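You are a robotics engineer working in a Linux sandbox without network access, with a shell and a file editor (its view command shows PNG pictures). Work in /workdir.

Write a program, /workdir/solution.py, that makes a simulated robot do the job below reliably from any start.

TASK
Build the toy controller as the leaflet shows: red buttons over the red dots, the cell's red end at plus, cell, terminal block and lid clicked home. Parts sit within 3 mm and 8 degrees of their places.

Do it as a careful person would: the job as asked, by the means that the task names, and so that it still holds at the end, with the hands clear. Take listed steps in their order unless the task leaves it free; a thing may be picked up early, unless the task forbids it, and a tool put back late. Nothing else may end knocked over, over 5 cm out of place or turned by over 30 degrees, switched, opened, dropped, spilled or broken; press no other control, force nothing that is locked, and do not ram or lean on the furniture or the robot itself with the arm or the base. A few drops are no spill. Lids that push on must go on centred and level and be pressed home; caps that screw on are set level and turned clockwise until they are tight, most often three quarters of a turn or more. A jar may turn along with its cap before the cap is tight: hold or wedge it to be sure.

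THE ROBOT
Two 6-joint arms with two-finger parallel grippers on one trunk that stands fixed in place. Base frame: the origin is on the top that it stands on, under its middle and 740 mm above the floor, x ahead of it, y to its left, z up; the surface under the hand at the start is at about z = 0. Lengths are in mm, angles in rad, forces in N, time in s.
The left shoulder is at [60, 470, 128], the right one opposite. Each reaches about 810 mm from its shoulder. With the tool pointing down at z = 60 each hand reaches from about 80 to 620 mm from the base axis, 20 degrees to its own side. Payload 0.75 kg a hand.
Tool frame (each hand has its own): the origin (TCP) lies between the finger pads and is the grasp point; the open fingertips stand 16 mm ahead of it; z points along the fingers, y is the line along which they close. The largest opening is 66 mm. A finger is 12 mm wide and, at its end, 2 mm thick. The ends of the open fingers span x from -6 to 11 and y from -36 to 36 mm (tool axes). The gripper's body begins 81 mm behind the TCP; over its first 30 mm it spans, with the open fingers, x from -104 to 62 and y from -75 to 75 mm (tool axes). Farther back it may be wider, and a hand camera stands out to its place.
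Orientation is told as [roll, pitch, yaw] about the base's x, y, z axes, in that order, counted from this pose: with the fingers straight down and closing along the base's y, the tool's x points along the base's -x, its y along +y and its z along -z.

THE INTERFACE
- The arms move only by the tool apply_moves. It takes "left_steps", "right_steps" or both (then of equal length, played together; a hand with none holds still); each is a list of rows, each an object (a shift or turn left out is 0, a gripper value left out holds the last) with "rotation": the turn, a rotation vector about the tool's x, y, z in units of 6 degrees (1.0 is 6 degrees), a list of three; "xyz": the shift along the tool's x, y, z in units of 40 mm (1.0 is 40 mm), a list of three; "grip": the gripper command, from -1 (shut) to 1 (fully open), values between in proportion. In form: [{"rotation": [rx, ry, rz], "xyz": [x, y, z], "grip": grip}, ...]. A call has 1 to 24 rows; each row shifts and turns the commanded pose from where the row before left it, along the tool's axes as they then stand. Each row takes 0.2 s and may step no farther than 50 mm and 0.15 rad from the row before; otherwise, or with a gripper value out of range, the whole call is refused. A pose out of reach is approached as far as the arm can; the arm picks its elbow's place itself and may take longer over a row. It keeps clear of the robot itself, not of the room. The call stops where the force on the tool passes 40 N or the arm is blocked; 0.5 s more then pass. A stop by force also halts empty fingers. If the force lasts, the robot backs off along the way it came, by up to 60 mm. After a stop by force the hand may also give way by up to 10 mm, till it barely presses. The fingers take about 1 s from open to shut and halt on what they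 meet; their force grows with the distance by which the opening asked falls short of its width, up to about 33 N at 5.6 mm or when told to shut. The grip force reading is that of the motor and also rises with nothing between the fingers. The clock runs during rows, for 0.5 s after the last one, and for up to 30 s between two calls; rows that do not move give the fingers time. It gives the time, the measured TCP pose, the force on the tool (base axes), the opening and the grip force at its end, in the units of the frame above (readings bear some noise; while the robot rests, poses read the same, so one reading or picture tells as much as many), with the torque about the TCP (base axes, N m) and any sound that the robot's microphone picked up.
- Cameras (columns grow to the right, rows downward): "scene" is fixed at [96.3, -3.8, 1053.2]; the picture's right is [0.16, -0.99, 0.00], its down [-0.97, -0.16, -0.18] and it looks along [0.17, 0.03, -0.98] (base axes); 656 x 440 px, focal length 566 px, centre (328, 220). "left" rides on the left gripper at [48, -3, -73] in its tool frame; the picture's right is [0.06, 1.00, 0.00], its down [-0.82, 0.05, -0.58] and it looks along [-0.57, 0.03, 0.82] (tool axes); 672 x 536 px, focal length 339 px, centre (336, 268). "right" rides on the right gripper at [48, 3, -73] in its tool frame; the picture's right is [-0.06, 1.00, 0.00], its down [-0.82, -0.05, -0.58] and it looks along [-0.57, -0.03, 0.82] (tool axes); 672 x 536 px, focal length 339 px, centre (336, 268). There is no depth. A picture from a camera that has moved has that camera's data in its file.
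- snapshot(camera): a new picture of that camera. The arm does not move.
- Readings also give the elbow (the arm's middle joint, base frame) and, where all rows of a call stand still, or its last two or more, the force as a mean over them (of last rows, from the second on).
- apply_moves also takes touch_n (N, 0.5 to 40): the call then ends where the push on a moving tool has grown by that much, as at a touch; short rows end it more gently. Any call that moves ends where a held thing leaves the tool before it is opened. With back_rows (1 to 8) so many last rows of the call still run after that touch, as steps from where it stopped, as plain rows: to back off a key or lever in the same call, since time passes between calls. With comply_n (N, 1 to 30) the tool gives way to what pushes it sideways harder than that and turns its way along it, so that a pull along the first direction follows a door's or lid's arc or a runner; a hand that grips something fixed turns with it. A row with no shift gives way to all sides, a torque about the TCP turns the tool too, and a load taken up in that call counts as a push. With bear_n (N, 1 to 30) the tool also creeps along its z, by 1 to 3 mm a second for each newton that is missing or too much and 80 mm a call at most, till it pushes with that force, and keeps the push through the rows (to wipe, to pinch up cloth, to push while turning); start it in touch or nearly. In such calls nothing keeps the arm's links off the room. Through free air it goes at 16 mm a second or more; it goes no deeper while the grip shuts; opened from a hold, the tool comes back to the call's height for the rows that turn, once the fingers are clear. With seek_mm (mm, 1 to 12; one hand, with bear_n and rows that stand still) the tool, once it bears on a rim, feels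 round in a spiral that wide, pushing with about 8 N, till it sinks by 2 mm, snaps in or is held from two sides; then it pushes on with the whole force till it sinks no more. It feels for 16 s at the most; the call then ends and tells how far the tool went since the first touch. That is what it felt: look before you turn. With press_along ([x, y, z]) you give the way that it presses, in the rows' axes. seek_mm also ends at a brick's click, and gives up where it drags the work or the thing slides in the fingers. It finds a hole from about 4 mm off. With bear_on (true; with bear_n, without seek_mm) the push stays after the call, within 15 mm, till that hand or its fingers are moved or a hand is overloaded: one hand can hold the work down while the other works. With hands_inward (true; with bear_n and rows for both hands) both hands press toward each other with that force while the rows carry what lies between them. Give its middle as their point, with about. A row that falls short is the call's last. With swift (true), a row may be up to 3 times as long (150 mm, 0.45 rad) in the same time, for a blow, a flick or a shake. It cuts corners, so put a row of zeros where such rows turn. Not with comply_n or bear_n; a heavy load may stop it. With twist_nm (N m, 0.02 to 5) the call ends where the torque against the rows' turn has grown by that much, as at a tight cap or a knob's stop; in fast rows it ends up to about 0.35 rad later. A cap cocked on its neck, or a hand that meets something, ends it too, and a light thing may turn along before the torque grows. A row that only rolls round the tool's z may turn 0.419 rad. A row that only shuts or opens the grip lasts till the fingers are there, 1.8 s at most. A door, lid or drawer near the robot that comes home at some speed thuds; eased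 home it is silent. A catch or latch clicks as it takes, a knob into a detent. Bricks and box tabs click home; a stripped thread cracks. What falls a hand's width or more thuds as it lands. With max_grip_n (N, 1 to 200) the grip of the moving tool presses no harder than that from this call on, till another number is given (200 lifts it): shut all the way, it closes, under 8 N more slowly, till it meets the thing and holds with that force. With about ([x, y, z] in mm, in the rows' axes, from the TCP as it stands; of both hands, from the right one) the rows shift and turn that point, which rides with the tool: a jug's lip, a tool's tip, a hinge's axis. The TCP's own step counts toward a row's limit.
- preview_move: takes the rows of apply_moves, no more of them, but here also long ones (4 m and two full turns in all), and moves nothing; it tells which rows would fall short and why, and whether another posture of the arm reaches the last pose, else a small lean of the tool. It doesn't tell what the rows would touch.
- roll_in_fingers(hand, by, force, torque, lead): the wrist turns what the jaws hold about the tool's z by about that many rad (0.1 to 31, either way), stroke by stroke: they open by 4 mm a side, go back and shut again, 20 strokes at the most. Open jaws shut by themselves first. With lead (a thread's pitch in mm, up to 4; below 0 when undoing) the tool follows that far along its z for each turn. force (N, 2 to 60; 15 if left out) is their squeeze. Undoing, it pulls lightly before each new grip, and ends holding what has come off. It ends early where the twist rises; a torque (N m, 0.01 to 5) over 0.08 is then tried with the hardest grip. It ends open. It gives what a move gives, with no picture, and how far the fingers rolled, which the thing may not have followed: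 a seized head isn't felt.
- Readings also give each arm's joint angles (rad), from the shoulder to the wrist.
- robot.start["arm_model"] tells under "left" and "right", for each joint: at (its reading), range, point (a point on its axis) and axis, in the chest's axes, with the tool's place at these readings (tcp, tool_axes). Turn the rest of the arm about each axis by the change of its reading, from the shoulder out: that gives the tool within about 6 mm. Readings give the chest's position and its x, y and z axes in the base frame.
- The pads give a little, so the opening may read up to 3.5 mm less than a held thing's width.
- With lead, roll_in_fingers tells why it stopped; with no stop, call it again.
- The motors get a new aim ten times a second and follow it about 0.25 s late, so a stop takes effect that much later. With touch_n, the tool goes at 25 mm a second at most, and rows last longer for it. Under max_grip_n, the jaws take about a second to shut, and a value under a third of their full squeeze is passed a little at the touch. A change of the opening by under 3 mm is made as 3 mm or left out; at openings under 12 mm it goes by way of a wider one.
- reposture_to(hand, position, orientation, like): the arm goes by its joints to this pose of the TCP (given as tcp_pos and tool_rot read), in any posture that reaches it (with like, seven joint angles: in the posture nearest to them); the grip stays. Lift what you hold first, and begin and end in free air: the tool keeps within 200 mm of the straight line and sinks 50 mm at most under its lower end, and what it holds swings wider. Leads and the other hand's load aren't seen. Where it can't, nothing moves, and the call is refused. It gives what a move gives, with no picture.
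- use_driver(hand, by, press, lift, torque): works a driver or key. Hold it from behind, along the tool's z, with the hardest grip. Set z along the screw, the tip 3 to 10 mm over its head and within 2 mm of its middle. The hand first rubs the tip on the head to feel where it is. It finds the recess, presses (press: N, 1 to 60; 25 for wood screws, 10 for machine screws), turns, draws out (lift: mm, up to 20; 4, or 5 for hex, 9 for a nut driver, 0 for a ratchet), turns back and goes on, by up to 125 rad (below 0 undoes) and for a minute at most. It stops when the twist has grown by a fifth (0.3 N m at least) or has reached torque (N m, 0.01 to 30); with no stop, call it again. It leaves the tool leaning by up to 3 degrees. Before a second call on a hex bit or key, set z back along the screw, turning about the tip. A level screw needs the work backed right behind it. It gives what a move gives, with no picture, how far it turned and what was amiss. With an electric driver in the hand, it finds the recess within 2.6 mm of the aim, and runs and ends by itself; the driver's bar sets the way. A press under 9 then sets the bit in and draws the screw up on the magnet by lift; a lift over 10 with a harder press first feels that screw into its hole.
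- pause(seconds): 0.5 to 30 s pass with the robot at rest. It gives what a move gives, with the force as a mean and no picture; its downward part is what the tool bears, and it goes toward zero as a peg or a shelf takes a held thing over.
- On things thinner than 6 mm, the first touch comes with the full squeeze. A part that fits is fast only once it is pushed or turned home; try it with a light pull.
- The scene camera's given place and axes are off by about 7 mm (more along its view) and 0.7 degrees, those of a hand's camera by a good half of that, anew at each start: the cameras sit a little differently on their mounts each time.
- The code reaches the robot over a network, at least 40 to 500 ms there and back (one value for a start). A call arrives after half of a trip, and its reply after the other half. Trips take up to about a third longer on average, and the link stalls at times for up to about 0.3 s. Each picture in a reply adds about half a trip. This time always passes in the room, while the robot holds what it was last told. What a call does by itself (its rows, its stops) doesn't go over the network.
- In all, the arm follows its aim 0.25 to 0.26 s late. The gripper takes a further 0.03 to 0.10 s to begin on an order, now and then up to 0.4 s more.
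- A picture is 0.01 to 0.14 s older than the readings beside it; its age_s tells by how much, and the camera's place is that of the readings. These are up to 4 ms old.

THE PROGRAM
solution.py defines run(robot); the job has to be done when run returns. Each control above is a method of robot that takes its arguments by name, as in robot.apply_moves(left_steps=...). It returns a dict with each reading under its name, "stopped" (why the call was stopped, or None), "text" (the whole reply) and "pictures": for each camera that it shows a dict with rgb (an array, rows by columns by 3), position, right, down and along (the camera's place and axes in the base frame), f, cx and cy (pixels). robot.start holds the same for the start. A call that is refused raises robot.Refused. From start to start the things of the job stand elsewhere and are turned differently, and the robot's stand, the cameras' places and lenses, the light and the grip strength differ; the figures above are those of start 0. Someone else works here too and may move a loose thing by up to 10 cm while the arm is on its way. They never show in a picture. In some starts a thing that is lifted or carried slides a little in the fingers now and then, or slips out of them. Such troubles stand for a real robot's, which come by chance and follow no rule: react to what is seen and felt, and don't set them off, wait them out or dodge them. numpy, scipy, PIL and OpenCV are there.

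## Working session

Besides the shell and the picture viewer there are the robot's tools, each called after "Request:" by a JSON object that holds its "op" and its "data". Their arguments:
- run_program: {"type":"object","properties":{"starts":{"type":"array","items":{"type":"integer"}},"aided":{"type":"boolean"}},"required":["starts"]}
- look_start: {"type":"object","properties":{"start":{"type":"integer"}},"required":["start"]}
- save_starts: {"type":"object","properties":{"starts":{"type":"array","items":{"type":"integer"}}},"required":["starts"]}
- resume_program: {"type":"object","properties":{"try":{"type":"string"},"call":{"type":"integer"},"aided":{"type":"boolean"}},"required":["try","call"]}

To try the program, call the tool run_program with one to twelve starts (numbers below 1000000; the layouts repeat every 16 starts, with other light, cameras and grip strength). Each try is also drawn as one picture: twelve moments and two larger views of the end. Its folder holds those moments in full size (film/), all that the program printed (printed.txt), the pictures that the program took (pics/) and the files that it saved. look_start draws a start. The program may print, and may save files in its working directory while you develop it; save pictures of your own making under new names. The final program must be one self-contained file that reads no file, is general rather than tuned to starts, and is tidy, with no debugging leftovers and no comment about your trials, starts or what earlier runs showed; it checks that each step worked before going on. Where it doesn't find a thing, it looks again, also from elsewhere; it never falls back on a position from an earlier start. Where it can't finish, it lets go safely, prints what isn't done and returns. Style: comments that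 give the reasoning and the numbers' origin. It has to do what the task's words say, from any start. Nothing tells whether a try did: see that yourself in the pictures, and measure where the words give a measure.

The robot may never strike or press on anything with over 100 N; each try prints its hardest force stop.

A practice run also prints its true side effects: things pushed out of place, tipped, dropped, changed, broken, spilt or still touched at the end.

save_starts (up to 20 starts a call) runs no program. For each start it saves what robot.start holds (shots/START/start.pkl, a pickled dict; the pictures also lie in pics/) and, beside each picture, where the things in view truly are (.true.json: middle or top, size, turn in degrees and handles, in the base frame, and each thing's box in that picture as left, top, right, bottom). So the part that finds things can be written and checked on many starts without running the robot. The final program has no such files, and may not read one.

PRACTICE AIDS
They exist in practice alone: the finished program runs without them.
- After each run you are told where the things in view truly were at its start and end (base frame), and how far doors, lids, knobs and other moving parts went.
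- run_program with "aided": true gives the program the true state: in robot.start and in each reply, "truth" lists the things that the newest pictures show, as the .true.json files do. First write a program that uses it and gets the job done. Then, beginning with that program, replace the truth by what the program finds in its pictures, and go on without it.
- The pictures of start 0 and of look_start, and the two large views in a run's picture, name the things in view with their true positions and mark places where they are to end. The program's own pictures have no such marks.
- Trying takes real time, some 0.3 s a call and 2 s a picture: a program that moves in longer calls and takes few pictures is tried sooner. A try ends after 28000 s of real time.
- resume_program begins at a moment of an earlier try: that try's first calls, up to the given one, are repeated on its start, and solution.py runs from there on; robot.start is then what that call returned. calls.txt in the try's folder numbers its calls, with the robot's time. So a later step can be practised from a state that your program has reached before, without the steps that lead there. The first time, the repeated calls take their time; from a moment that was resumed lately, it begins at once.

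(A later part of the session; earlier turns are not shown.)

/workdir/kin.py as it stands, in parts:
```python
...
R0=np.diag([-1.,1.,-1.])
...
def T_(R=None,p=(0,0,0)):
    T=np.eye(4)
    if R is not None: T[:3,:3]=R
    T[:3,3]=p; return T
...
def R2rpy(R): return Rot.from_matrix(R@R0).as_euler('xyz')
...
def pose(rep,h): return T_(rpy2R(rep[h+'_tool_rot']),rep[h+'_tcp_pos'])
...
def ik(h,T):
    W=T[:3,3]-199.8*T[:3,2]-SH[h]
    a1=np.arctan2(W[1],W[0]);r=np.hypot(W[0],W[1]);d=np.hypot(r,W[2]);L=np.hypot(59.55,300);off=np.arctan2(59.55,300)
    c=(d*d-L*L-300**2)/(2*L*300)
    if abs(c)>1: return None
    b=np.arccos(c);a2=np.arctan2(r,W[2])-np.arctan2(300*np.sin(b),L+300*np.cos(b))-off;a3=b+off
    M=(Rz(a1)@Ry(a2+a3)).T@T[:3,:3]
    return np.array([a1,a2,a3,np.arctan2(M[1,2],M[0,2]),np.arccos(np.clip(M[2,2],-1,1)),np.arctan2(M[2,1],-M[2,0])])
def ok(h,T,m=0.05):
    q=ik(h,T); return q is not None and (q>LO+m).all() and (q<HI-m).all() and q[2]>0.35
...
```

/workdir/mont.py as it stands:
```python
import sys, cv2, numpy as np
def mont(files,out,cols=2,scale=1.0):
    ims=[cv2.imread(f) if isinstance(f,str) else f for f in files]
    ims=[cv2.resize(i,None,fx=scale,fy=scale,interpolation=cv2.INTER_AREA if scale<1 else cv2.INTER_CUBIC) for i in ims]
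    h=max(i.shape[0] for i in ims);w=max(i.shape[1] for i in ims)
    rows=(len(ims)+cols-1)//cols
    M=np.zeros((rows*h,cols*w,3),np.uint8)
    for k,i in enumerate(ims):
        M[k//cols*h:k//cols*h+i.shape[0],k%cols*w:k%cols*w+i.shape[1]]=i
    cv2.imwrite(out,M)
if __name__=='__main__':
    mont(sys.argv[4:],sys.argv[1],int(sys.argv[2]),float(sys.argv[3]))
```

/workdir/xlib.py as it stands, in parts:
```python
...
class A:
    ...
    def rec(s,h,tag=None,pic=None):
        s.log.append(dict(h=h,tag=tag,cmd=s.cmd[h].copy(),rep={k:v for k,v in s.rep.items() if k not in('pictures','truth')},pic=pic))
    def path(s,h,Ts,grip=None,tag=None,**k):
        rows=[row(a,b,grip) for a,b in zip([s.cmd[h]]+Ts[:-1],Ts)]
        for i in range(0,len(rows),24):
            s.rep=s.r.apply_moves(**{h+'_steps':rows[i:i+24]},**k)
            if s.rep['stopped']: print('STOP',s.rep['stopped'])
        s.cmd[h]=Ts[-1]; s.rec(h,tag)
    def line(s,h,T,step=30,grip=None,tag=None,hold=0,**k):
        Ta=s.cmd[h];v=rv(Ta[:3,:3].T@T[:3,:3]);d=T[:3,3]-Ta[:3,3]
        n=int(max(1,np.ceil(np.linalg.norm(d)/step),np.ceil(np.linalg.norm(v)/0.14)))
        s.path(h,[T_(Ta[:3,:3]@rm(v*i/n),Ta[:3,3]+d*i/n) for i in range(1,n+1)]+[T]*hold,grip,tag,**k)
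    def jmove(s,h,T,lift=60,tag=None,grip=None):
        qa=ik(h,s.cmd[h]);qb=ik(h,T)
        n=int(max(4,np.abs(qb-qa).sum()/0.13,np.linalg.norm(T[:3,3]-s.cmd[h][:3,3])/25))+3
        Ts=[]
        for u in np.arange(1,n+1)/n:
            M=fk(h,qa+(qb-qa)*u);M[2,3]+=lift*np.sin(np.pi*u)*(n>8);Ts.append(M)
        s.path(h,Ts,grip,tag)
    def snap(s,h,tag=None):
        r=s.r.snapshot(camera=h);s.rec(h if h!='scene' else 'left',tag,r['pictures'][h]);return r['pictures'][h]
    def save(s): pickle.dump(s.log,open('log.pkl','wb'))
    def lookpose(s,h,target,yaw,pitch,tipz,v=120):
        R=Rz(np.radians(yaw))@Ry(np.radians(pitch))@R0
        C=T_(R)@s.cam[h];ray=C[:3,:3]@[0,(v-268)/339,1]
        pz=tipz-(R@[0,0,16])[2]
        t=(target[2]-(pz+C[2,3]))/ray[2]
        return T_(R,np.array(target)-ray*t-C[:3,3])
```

View /workdir/v/a.png

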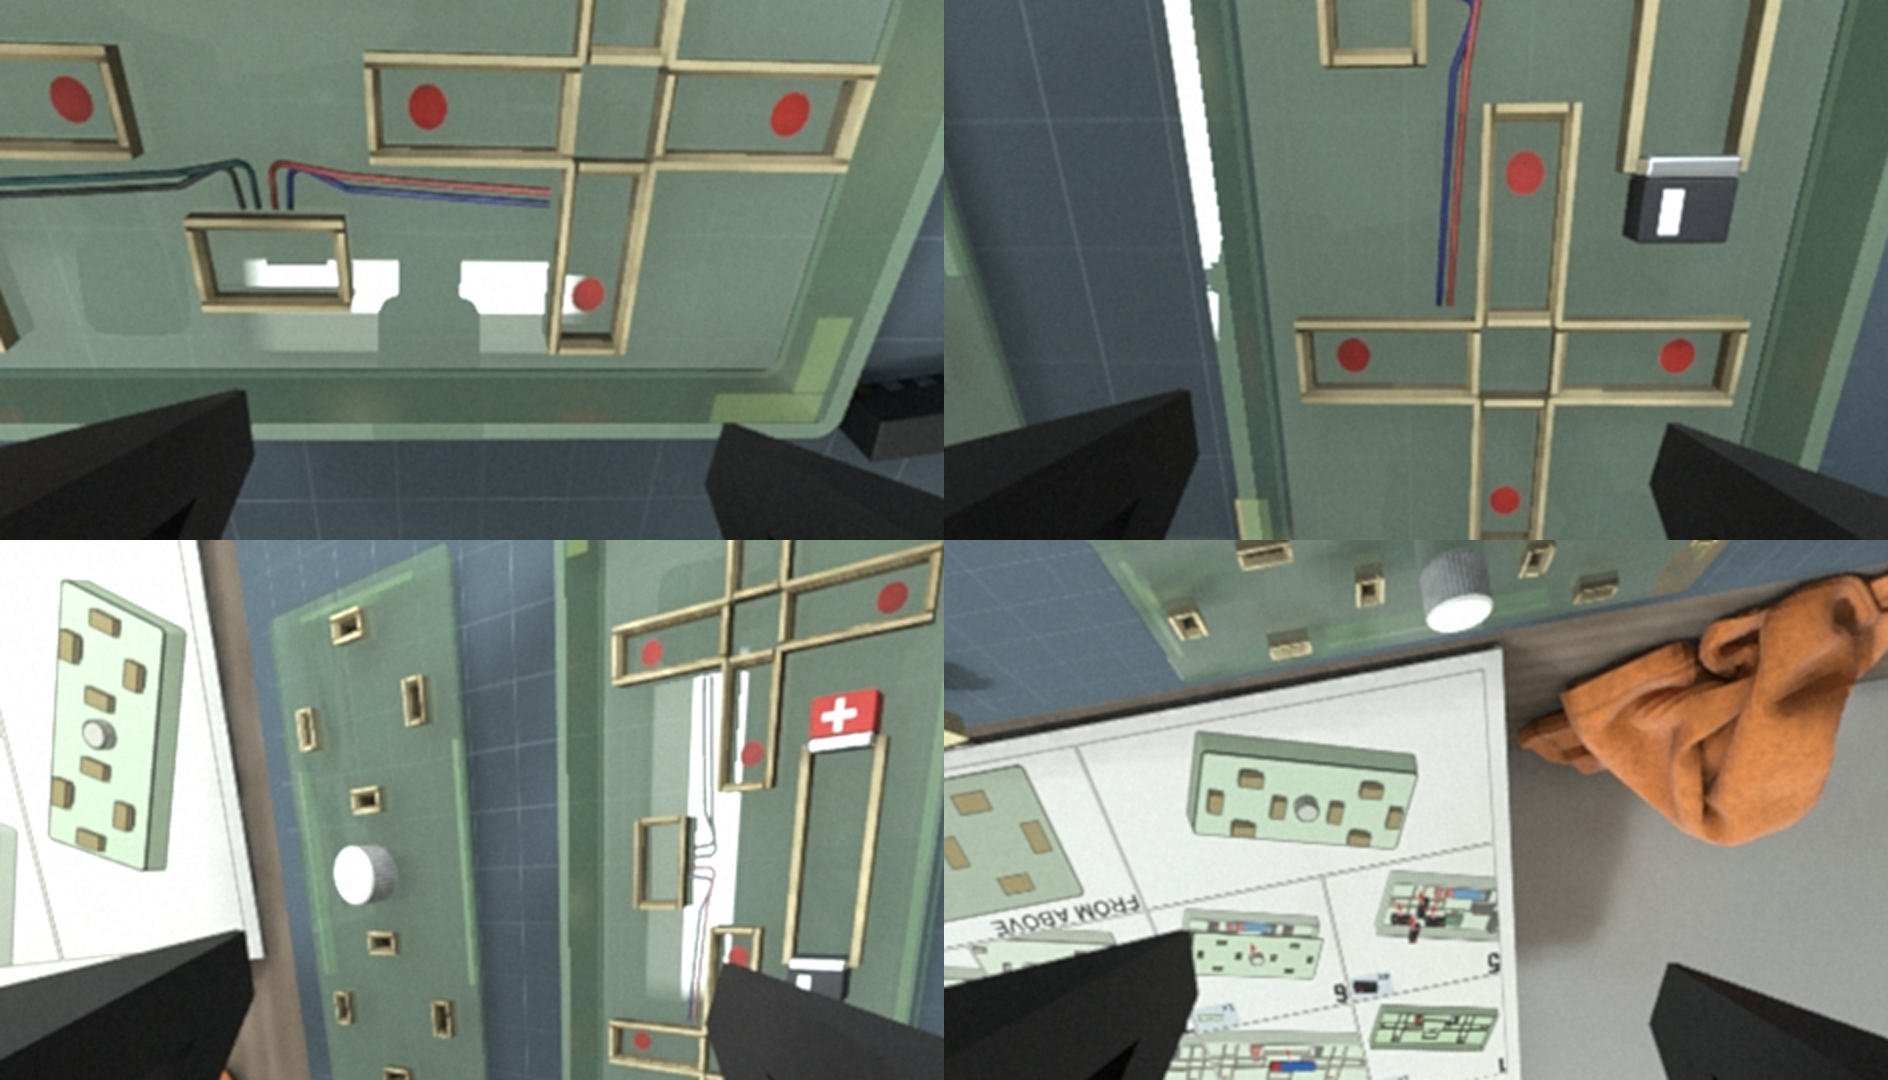

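View /workdir/v/b.png

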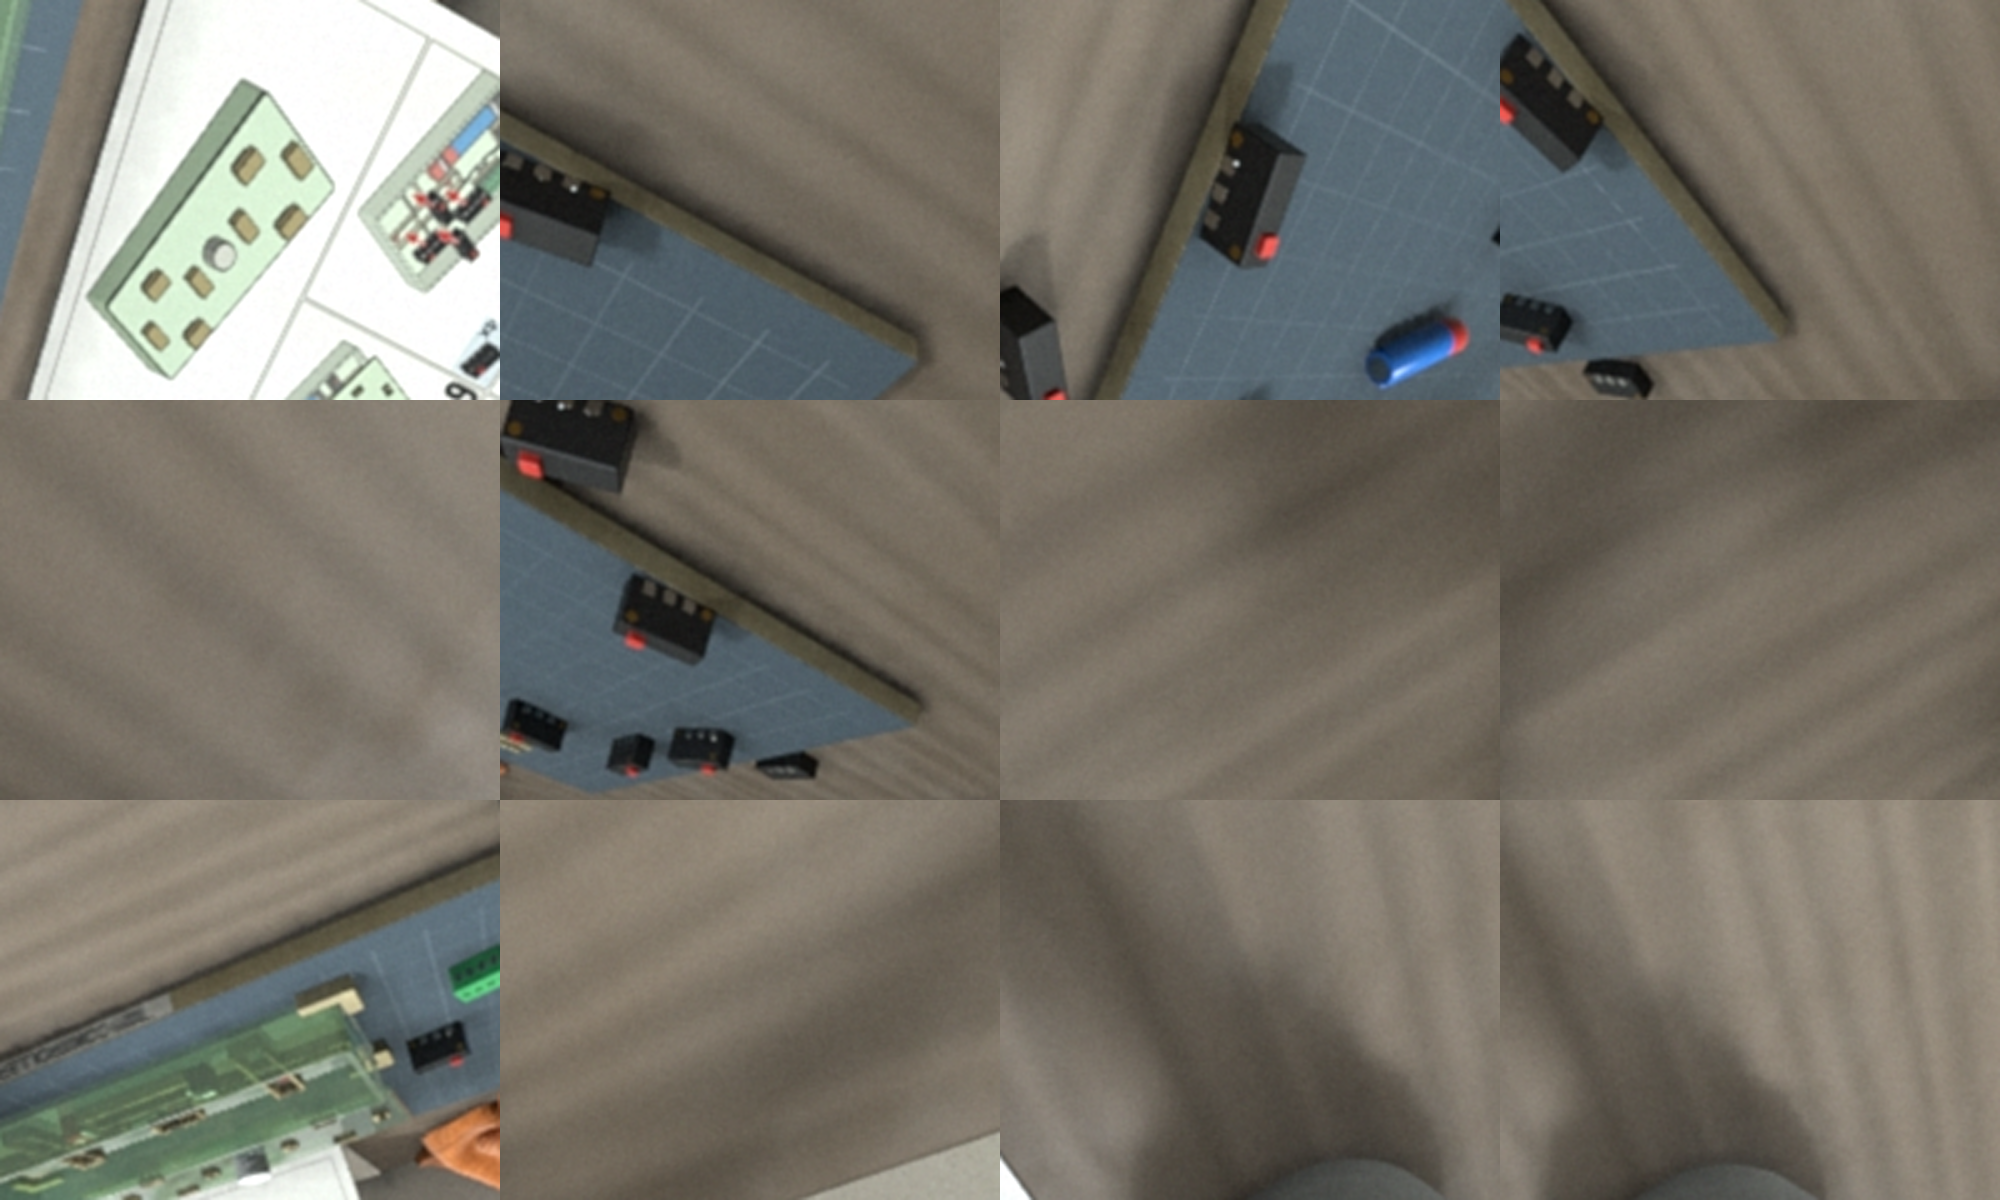

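```bash
cd /workdir; python3 - <<'E'
import pickle
from kin import *
np.set_printoptions(suppress=True,linewidth=200)
L=pickle.load(open('runs/004_start0/log.pkl','rb'))
h='left'
for e in L[152:]:
    if e['pic'] is not None: continue
    T=pose(e['rep'],h);qc=ik(h,e['cmd']);q=ik(h,T)
    print(e['rep']['t'],e['cmd'][:3,3].round(),(T[:3,3]-e['cmd'][:3,3]).round(),qc.round(2),(1e3*(qc-q)).round().astype(int),e['rep']['text'].split('\n')[0][:100])
print(L[160]['rep']['text'])
E
sed -n 150,175p runs/004_start0/calls.txt | tr '\n' ';'
```

```text
124.2 [290.  40.  90.] [ 1.  0. -4.] [-1.08  0.5   1.31 -0.    1.33 -1.08] [  0 -14  11  -7 -10  12] t: 124.2
128.0 [290.  40.  90.] [ 1. -0. -4.] [-1.08  0.5   1.31 -0.    1.33 -1.08] [  0 -14  11  -7 -10  12] t: 128.0
131.7 [290.  40.  90.] [ 1. -0. -4.] [-1.08  0.5   1.31 -0.    1.33 -1.08] [  0 -13  10  -6  -7  13] t: 131.7
133.7 [316.  51.  76.] [ 1. -2.  2.] [-1.02  0.53  1.32 -0.    1.3  -1.02] [  4  -6  19  -6 -13  10] t: 133.7
138.9 [294.  81.  76.] [ 0. -2. -6.] [-0.99  0.32  1.67 -0.11  1.01 -2.5 ] [  7 -21  15 -14  -6  -2] t: 138.9
148.4 [296.   8.  75.] [21. 15. 52.] [-1.15  0.96  0.57  0.15  1.93  0.45] [ -72  192 -164   68  109  906] t: 148.4
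154.0 [296.   4.  75.] [16. 11. 49.] [-1.05  0.49  1.41 -0.15  1.02  0.58] [ 149  115  -76 -596   39 1299] t: 154.0
160.5 [294.  64.  74.] [-28. -27.  85.] [-0.92  0.24  1.88 -0.52  0.65 -2.13] [  395    93   128 -1148  -202   930] t: 160.5
172.7 [244.  18.  74.] [-11. -24.  58.] [-1.36  0.36  1.69  0.58  0.88  1.8 ] [ 225 -181  210 -563 -502  216] t: 172.7
177.5 [274.  -1.  76.] [-20. -26.  69.] [-1.14  0.62  1.15  0.    1.37  2.  ] [ 284 -108  281 -656 -306  271] t: 177.5
186.6 [291.   1.  75.] [-24. -28.  68.] [-1.27  0.55  1.35  0.46  1.15 -1.44] [ 238 -175  248 -604 -422  162] t: 186.6
193.1 [456.  40.  70.] [-115.  -16.  150.] [-0.72  0.68  1.14 -0.37  1.06  1.  ] [  554   353  -243 -1213  -118  1310] t: 193.1
200.4 [353. 377.  55.] [-233.  -99.   78.] [-0.25  0.22  1.94 -0.09  1.33 -0.22] [1361  602 -394 -443  -51 2037] t: 200.4
207.5 [314. 368.  60.] [-220. -114.   52.] [-0.2  -0.13  2.35 -0.33  0.9   1.58] [1809   21  -20 -996 -527 2742] t: 207.5
214.7 [312. 384.  60.] [-256. -138.   78.] [-0.5  -0.05  2.25  0.26  1.08 -2.21] [1428    9  154 -123 -579  845] t: 214.7
224.9 [300. 311.  60.] [-285. -121.   50.] [-0.29 -0.04  2.29 -0.53  0.99  1.95] [1523  192   56 -664  -50 1321] t: 224.9
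236.0 [306. 333.  60.] [-276. -128.   62.] [-0.79  0.04  2.2   0.44  1.14 -2.24] [1232 -174  286  -27 -618  584] t: 236.0
243.9 [346. 323.  60.] [-290. -148.   66.] [-0.38  0.29  1.83 -0.16  1.43 -0.32] [1229  196  -15 -192 -139  817] t: 243.9
245.9 [297. 166.  55.] [-299.  -45.   96.] [-0.76  0.42  1.64 -0.3   1.41 -0.66] [ 984  173   94 -288 -294  607] t: 245.9
253.8 [265. 168.  54.] [-293.  -29.   86.] [-1.25  0.15  2.1   0.67  0.92 -1.84] [ 984 -123  313  -72 -749   83] t: 253.8
266.2 [243. 164.  60.] [-294.  -18.   76.] [-0.88  0.27  1.83 -0.28  1.27  2.37] [1031   56  195 -304 -365  660] t: 266.2
272.9 [258. 154.  60.] [-301.  -24.   80.] [-0.93  0.03  2.17 -0.26  0.64  0.66] [1133   22  272 -641 -598  831] t: 272.9
275.3 [360. 182.  61.] [-399.  -72.  135.] [-0.8   0.41  1.59  0.07  1.31  0.4 ] [1212  287   17 -251 -276  483] t: 275.3
277.6 [360. 182.  61.] [-399.  -72.  135.] [-0.8   0.41  1.59  0.07  1.31  0.4 ] [1212  284   20 -251 -276  483] t: 277.6
279.8 [360. 182.  61.] [-399.  -73.  135.] [-0.8   0.41  1.59  0.07  1.31  0.4 ] [1212  284   21 -251 -276  483] t: 279.8
281.7 [360. 182.  61.] [-399.  -73.  135.] [-0.8   0.41  1.59  0.07  1.31  0.4 ] [1211  285   20 -251 -275  483] t: 281.7
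283.8 [360. 182.  61.] [-399.  -73.  136.] [-0.8   0.41  1.59  0.07  1.31  0.4 ] [1211  284   21 -251 -275  483] t: 283.8
t: 148.4
left_tcp_pos: [316.4, 23.0, 126.6]
left_tool_rot: [0.153, 0.125, -0.6]
left_ft_force: [-3.4, 11.8, -2.0]
left_ft_torque: [-0.31, 0.16, 0.11]
left_opening: 66.0
left_grasp_force: 0.3
left_joint angles: [1.08, 0.771, 0.0, 0.73, -0.08, 1.822, 0.457]
left_elbow: [178.9, 247.9, 302.0]
left hand out of reach, approached as far as the arm can: row 1 (row 1: the arm would meet the other arm; short by 4.0 mm and 0.07 rad)
right_tcp_pos: [304.7, -123.6, 148.1]
right_tool_rot: [-0.017, 0.011, 0.009]
right_ft_force: [-0.1, -2.5, 0.2]
right_ft_torque: [0.05, -0.13, 0.11]
right_opening: 65.7
right_grasp_force: 0.1
right_joint angles: [0.956, 0.255, 0.0, 1.501, -0.002, 1.407, 0.948]
right_elbow: [137.1, -360.9, 403.0]
left joints allow a turn about the tool's z of: [3.491, -2.618]
chest position: [0.0, -0.1, 128.1]
chest axes: [[1.0, 0.0, 0.0], [0.0, 1.0, 0.0], [0.0, 0.0, 1.0]]
150 118.6 s apply_moves;151 118.8 s snapshot;152 119.7 s apply_moves;153 120.6 s apply_moves;154 124.2 s pause;155 128.0 s pause;156 131.7 s pause;157 133.7 s apply_moves;158 133.8 s snapshot;159 138.9 s apply_moves;160 139.1 s snapshot;161 144.7 s apply_moves;162 147.5 s apply_moves;163 148.4 s apply_moves;164 148.5 s snapshot;165 154.0 s apply_moves;166 154.2 s snapshot;167 159.7 s apply_moves;168 160.5 s apply_moves;169 160.7 s snapshot;170 166.3 s apply_moves;171 171.8 s apply_moves;172 172.7 s apply_moves;173 172.8 s snapshot;174 177.5 s apply_moves;175 177.7 s snapshot;
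```

```bash
cd /workdir; python3 - <<'E'
s=open('xlib.py').read()
s=s.replace("""            if s.rep['stopped']: print('STOP',s.rep['stopped'])
        s.cmd[h]=Ts[-1]; s.rec(h,tag)""","""            if s.rep['stopped']: print('STOP',s.rep['stopped']); s.cmd[h]=pose(s.rep,h); s.rec(h,tag); return
            if 'out of reach' in s.rep['text']:
                print('SHORT',[l for l in s.rep['text'].split('\\n') if 'reach' in l]); s.abs(h,Ts[-1]); return
        s.cmd[h]=Ts[-1]; s.rec(h,tag)
    def abs(s,h,T,tag=None):
        s.rep=s.r.reposture_to(hand=h,position=T[:3,3].tolist(),orientation=R2rpy(T[:3,:3]).tolist())
        s.cmd[h]=T; s.rec(h,tag)""")
s=s.replace("M[2,3]+=lift*np.sin(np.pi*u)*(n>8);Ts.append(M)","M[2,3]+=min(lift,max(0,130-M[2,3]))*np.sin(np.pi*u)**.7*(n>8) if u<1 else 0;Ts.append(M)").replace("lift=60","lift=30")
s=s.replace("n=int(max(4,np.abs(qb-qa).sum()/0.13,np.linalg.norm(T[:3,3]-s.cmd[h][:3,3])/25))+3","n=int(max(2,np.linalg.norm(qb-qa)/0.1,np.linalg.norm(T[:3,3]-s.cmd[h][:3,3])/25))+2")
open('xlib.py','w').write(s)
E
cat kin.py xlib.py > solution.py; cat >> solution.py <<'E'
def run(robot):
    t0=time.time()
    a=A(robot)
    a.abs('right',T_(R0,[300,-420,160]));print(a.rep['text'])
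    def looks(h,L):
        for tg,yaw,pitch,z in L:
            T=a.lookpose(h,tg,yaw,pitch,z)
            if not ok(h,T): print('skip',tg,yaw,pitch);continue
            a.jmove(h,T);a.snap(h,('look',tg,yaw,pitch))
    h='left'
    looks(h,[((295,30,15),0,0,110),((295,10,15),-90,20,60),((295,10,15),-90,-15,60),((295,0,15),160,30,60),((295,0,15),180,0,60),((295,0,15),90,30,60),((295,0,15),0,-25,60),((295,20,15),-30,15,60),
                           ((455,40,15),-90,-25,55),((455,40,15),0,-25,55),
                           ((313,376,5),0,20,40),((313,376,5),-90,-15,45),((313,376,5),90,-15,45),((303,322,20),70,-25,45),((303,322,20),0,25,45),((303,322,20),-110,-25,45),
                           ((255,165,17),-80,-20,45),((255,165,17),0,25,40),((255,165,17),10,-30,40),((255,165,17),180,-20,45),((348,211,18),-70,10,45),((348,211,18),20,-10,45)])
    for g in (0,-0.5,-0.7,-1):
        a.line(h,a.cmd[h],grip=g,hold=4);a.snap(h,('grip',g))
    a.jmove(h,T_(R0,[300,420,160]))
    h='right'
    looks(h,[((455,-40,15),0,-20,55),((455,0,15),45,-10,55),((455,-20,15),90,-20,55),((455,-20,15),180,25,55),((455,-20,15),-90,25,55),((300,-30,15),0,10,60),((300,-30,15),90,0,60),
       ((290,-192,21),0,20,45),((290,-192,21),20,-30,50),((290,-192,21),110,-30,50),((362,-153,21),-55,-30,50),((362,-153,21),35,-40,55),((362,-153,21),125,-40,55)])
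    a.save();print(time.time()-t0)
E
```

```text
(no output)
```

Request:
{"op": "run_program", "data": {"starts": [0], "aided": true}}

```text
start 0: the program ran to its end; ended at 201 s after 84 calls; force stops 0; side effects: none; picture: runs/005_start0/film.png
truly, at the start (base frame, mm): large micro switch middle [303.0, 322.0, 20.0], turned 154.0 degrees; large micro switch middle [169.0, 199.0, 9.0], turned -59.0 degrees; large micro switch middle [208.0, 250.0, 20.0], turned -80.0 degrees; large micro switch middle [313.0, 376.0, 5.0], turned 166.0 degrees; large micro switch middle [355.0, 312.0, 20.0], turned 177.0 degrees; large micro switch middle [336.0, 147.0, 20.0], turned 100.0 degrees; large micro switch middle [463.0, 216.0, 20.0], turned -5.0 degrees; large micro switch middle [374.0, 269.0, 20.0], turned -96.0 degrees; wooden key pad middle [268.0, -150.0, 21.0], turned -90.0 degrees; wooden key pad middle [290.0, -192.0, 21.0], turned -69.0 degrees; wooden key pad middle [453.0, -174.0, 21.0], turned 14.0 degrees; wooden key pad middle [431.0, -204.0, 21.0], turned -166.0 degrees; wooden key pad middle [399.0, -307.0, 21.0], turned 167.0 degrees; wooden key pad middle [362.0, -153.0, 21.0], turned -145.0 degrees; wooden key pad middle [375.0, -242.0, 21.0], turned 147.0 degrees; rechargeable cell middle [348.0, 211.0, 18.0], turned 20.0 degrees
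truly, at the end (base frame, mm): large micro switch middle [303.0, 322.0, 20.0], turned 154.0 degrees; large micro switch middle [169.0, 199.0, 9.0], turned -59.0 degrees; large micro switch middle [208.0, 250.0, 20.0], turned -80.0 degrees; large micro switch middle [313.0, 376.0, 5.0], turned 166.0 degrees; large micro switch middle [355.0, 312.0, 20.0], turned 177.0 degrees; large micro switch middle [336.0, 147.0, 20.0], turned 100.0 degrees; large micro switch middle [463.0, 216.0, 20.0], turned -5.0 degrees; large micro switch middle [374.0, 269.0, 20.0], turned -96.0 degrees; wooden key pad middle [268.0, -150.0, 21.0], turned -90.0 degrees; wooden key pad middle [290.0, -192.0, 21.0], turned -69.0 degrees; wooden key pad middle [301.0, -320.0, 21.0], turned -118.0 degrees; wooden key pad middle [399.0, -307.0, 21.0], turned 167.0 degrees; wooden key pad middle [362.0, -153.0, 21.0], turned -145.0 degrees; rechargeable cell middle [348.0, 211.0, 18.0], turned 20.0 degrees; terminal block middle [265.0, 172.0, 17.0], turned -75.0 degrees; controller lid middle [428.0, 15.0, 22.0], turned -89.0 degrees
t: 3.0
left_tcp_pos: [321.1, 268.3, 281.3]
left_tool_rot: [0.012, 0.016, -0.002]
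left_ft_force: [-1.4, 1.7, -1.2]
left_ft_torque: [-0.06, -0.08, 0.0]
left_opening: 66.0
left_grasp_force: 0.0
left_joint angles: [0.658, -0.07, 0.0, 1.477, 0.0, 1.758, 0.654]
left_elbow: [89.8, 447.0, 430.7]
right_tcp_pos: [299.9, -419.1, 156.3]
right_tool_rot: [-0.003, 0.018, 0.004]
right_ft_force: [4.6, 1.6, 1.7]
right_ft_torque: [-0.01, 0.06, -0.08]
right_opening: 66.0
right_grasp_force: 0.1
right_joint angles: [0.209, -0.332, 0.0, 2.155, 0.0, 1.337, 0.204]
right_elbow: [19.0, -479.1, 431.1]
chest position: [0.0, -0.1, 128.1]
chest axes: [[1.0, 0.0, 0.0], [0.0, 1.0, 0.0], [0.0, 0.0, 1.0]]
skip (295, 10, 15) -90 20
skip (455, 0, 15) 45 -10
213.69120240211487
```

```bash
cd /workdir; python3 - <<'E'
import pickle,cv2
from mont import mont
from kin import *
L=pickle.load(open('runs/005_start0/log.pkl','rb'))
P=[(i,e) for i,e in enumerate(L) if e['pic'] is not None and e['tag'][0] in('look','grip')]
for k,(i,e) in enumerate(P):print(k,e['h'],e['tag'],(pose(e['rep'],e['h'])[:3,3]-e['cmd'][:3,3]).round())
im=[e['pic']['rgb'][:,:,::-1] for i,e in P]
mont([im[k][45:205,236:436] for k in range(9,21)],'v/b.png',4,2.4)
E
```

```text
0 left ('look', (295, 30, 15), 0, 0) [ 1.  1. -1.]
1 left ('look', (295, 10, 15), -90, -15) [ 1. -1. -6.]
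2 left ('look', (295, 0, 15), 160, 30) [ 4. -1. -2.]
3 left ('look', (295, 0, 15), 180, 0) [-1.  2. -1.]
4 left ('look', (295, 0, 15), 90, 30) [-0. -1. -6.]
5 left ('look', (295, 0, 15), 0, -25) [ 3.  4. -2.]
6 left ('look', (295, 20, 15), -30, 15) [ 1. -2. -1.]
7 left ('look', (455, 40, 15), -90, -25) [  2.  -0. -12.]
8 left ('look', (455, 40, 15), 0, -25) [5. 1. 3.]
9 left ('look', (313, 376, 5), 0, 20) [ 1. -5. -2.]
10 left ('look', (313, 376, 5), -90, -15) [ 0. -3. -0.]
11 left ('look', (313, 376, 5), 90, -15) [ 2. -2.  3.]
12 left ('look', (303, 322, 20), 70, -25) [-0.  1.  1.]
13 left ('look', (303, 322, 20), 0, 25) [-1. -1.  1.]
14 left ('look', (303, 322, 20), -110, -25) [ 0. -2. -1.]
15 left ('look', (255, 165, 17), -80, -20) [2. 2. 2.]
16 left ('look', (255, 165, 17), 0, 25) [-1.  0.  0.]
17 left ('look', (255, 165, 17), 10, -30) [ 4. -1. -2.]
18 left ('look', (255, 165, 17), 180, -20) [-0.  0. -0.]
19 left ('look', (348, 211, 18), -70, 10) [-3. -2. -0.]
20 left ('look', (348, 211, 18), 20, -10) [ 2. -3. -3.]
21 left ('grip', 0) [ 2. -2. -3.]
22 left ('grip', -0.5) [ 2. -2. -3.]
23 left ('grip', -0.7) [ 2. -2. -3.]
24 left ('grip', -1) [ 2. -2. -3.]
25 right ('look', (455, -40, 15), 0, -20) [ -4.  -5. -14.]
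26 right ('look', (455, -20, 15), 90, -20) [-3.  0. -9.]
27 right ('look', (455, -20, 15), 180, 25) [ -1.  -2. -18.]
28 right ('look', (455, -20, 15), -90, 25) [ -2.  -2. -16.]
29 right ('look', (300, -30, 15), 0, 10) [ 1. -3. -6.]
30 right ('look', (300, -30, 15), 90, 0) [  1.  -3. -16.]
31 right ('look', (290, -192, 21), 0, 20) [ -2.  -2. -12.]
32 right ('look', (290, -192, 21), 20, -30) [-1. -1. -6.]
33 right ('look', (290, -192, 21), 110, -30) [-4. -2. -4.]
34 right ('look', (362, -153, 21), -55, -30) [-2. -5. -7.]
35 right ('look', (362, -153, 21), 35, -40) [-2.  0. -9.]
36 right ('look', (362, -153, 21), 125, -40) [-5. -2. -7.]
```

View /workdir/v/b.png

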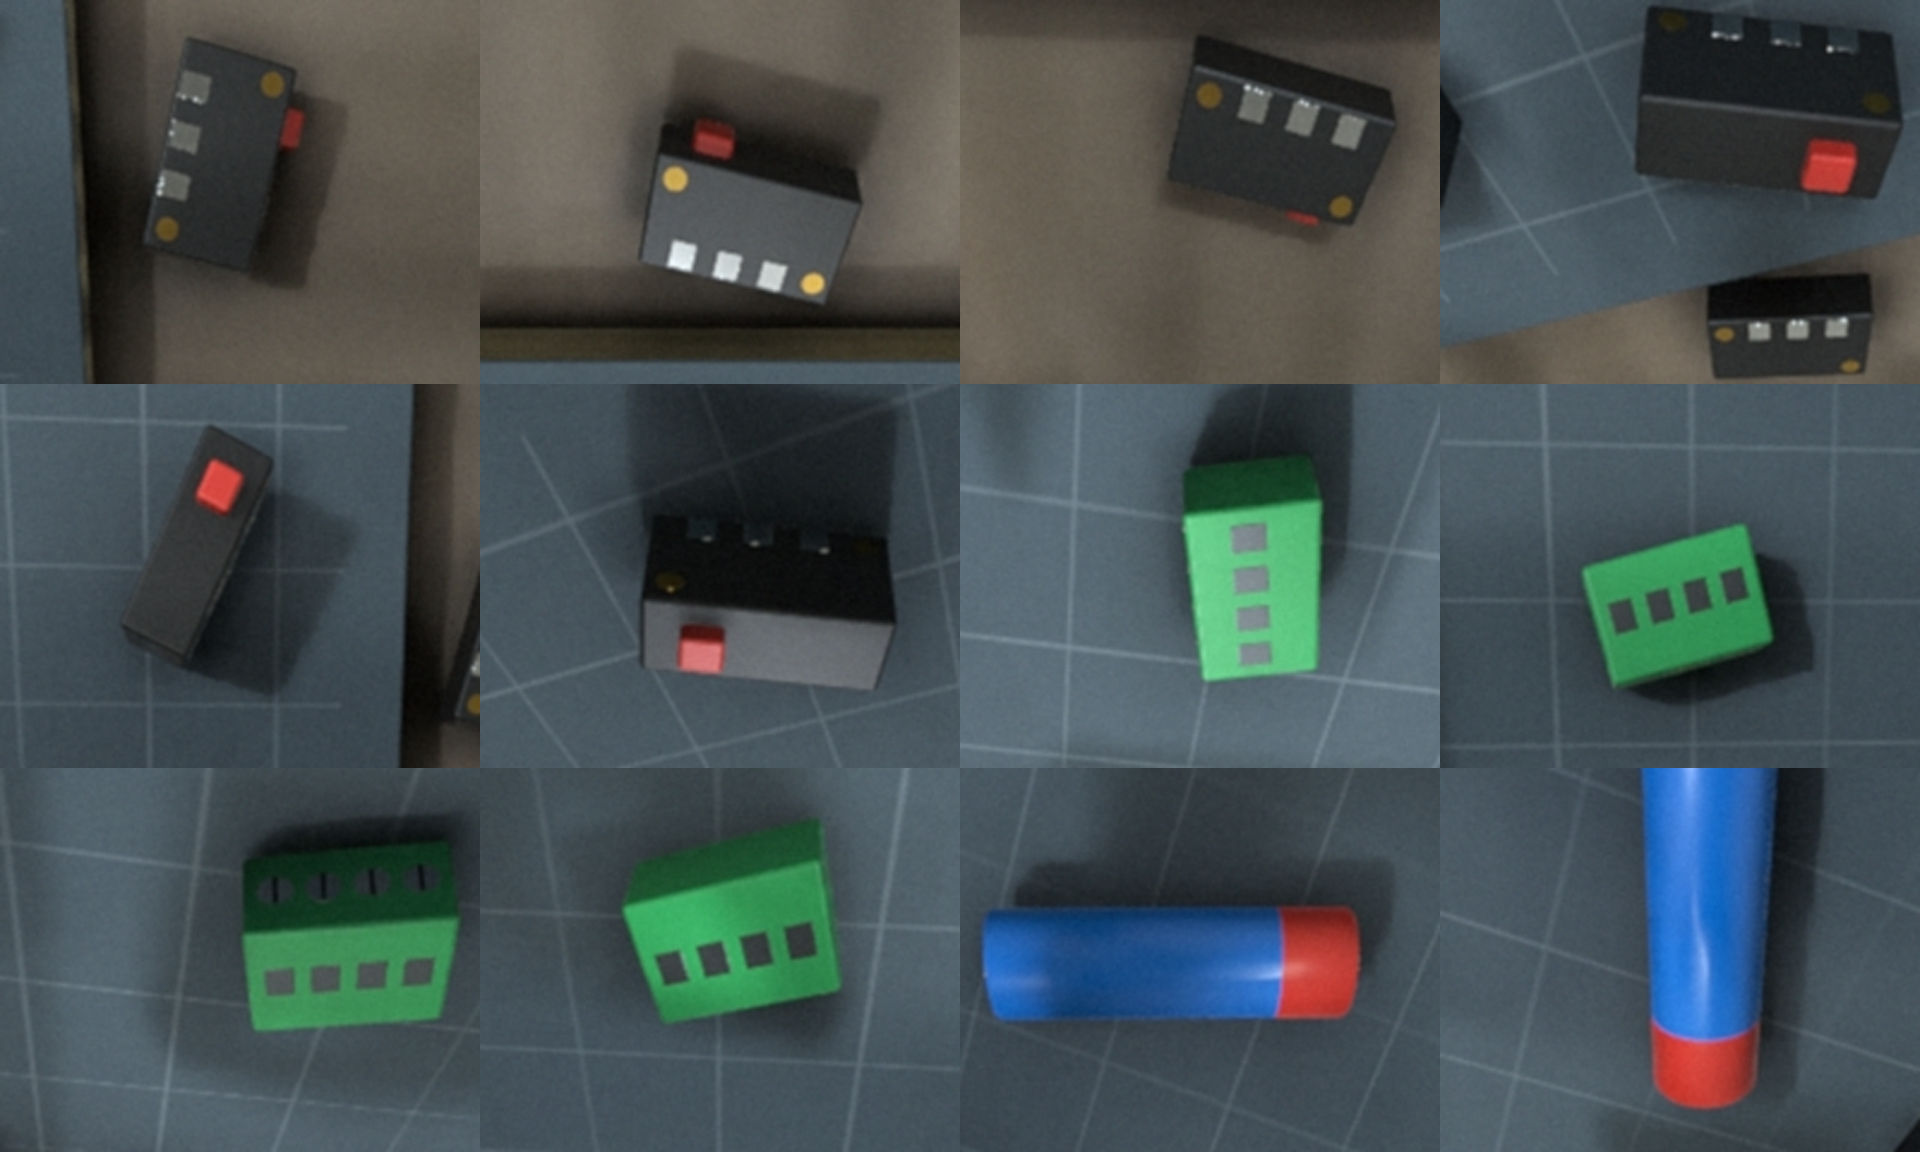

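```bash
cd /workdir; python3 - <<'E'
import pickle,cv2
from mont import mont
from kin import *
L=pickle.load(open('runs/005_start0/log.pkl','rb'))
P=[(i,e) for i,e in enumerate(L) if e['pic'] is not None and e['tag'][0] in('look','grip')]
im=[e['pic']['rgb'][:,:,::-1] for i,e in P]
R=lambda a,s:cv2.resize(a,None,fx=s,fy=s,interpolation=cv2.INTER_CUBIC)
mont([R(im[k][25:225,206:466],1.85) for k in (31,32,33,34,35,36,25,26)]+[R(cv2.LUT(im[k],(255*(np.arange(256)/255)**.5).astype('uint8')),.7) for k in (20,21,23,24)],'v/b.png',4,1)
E
```

```text
(no output)
```

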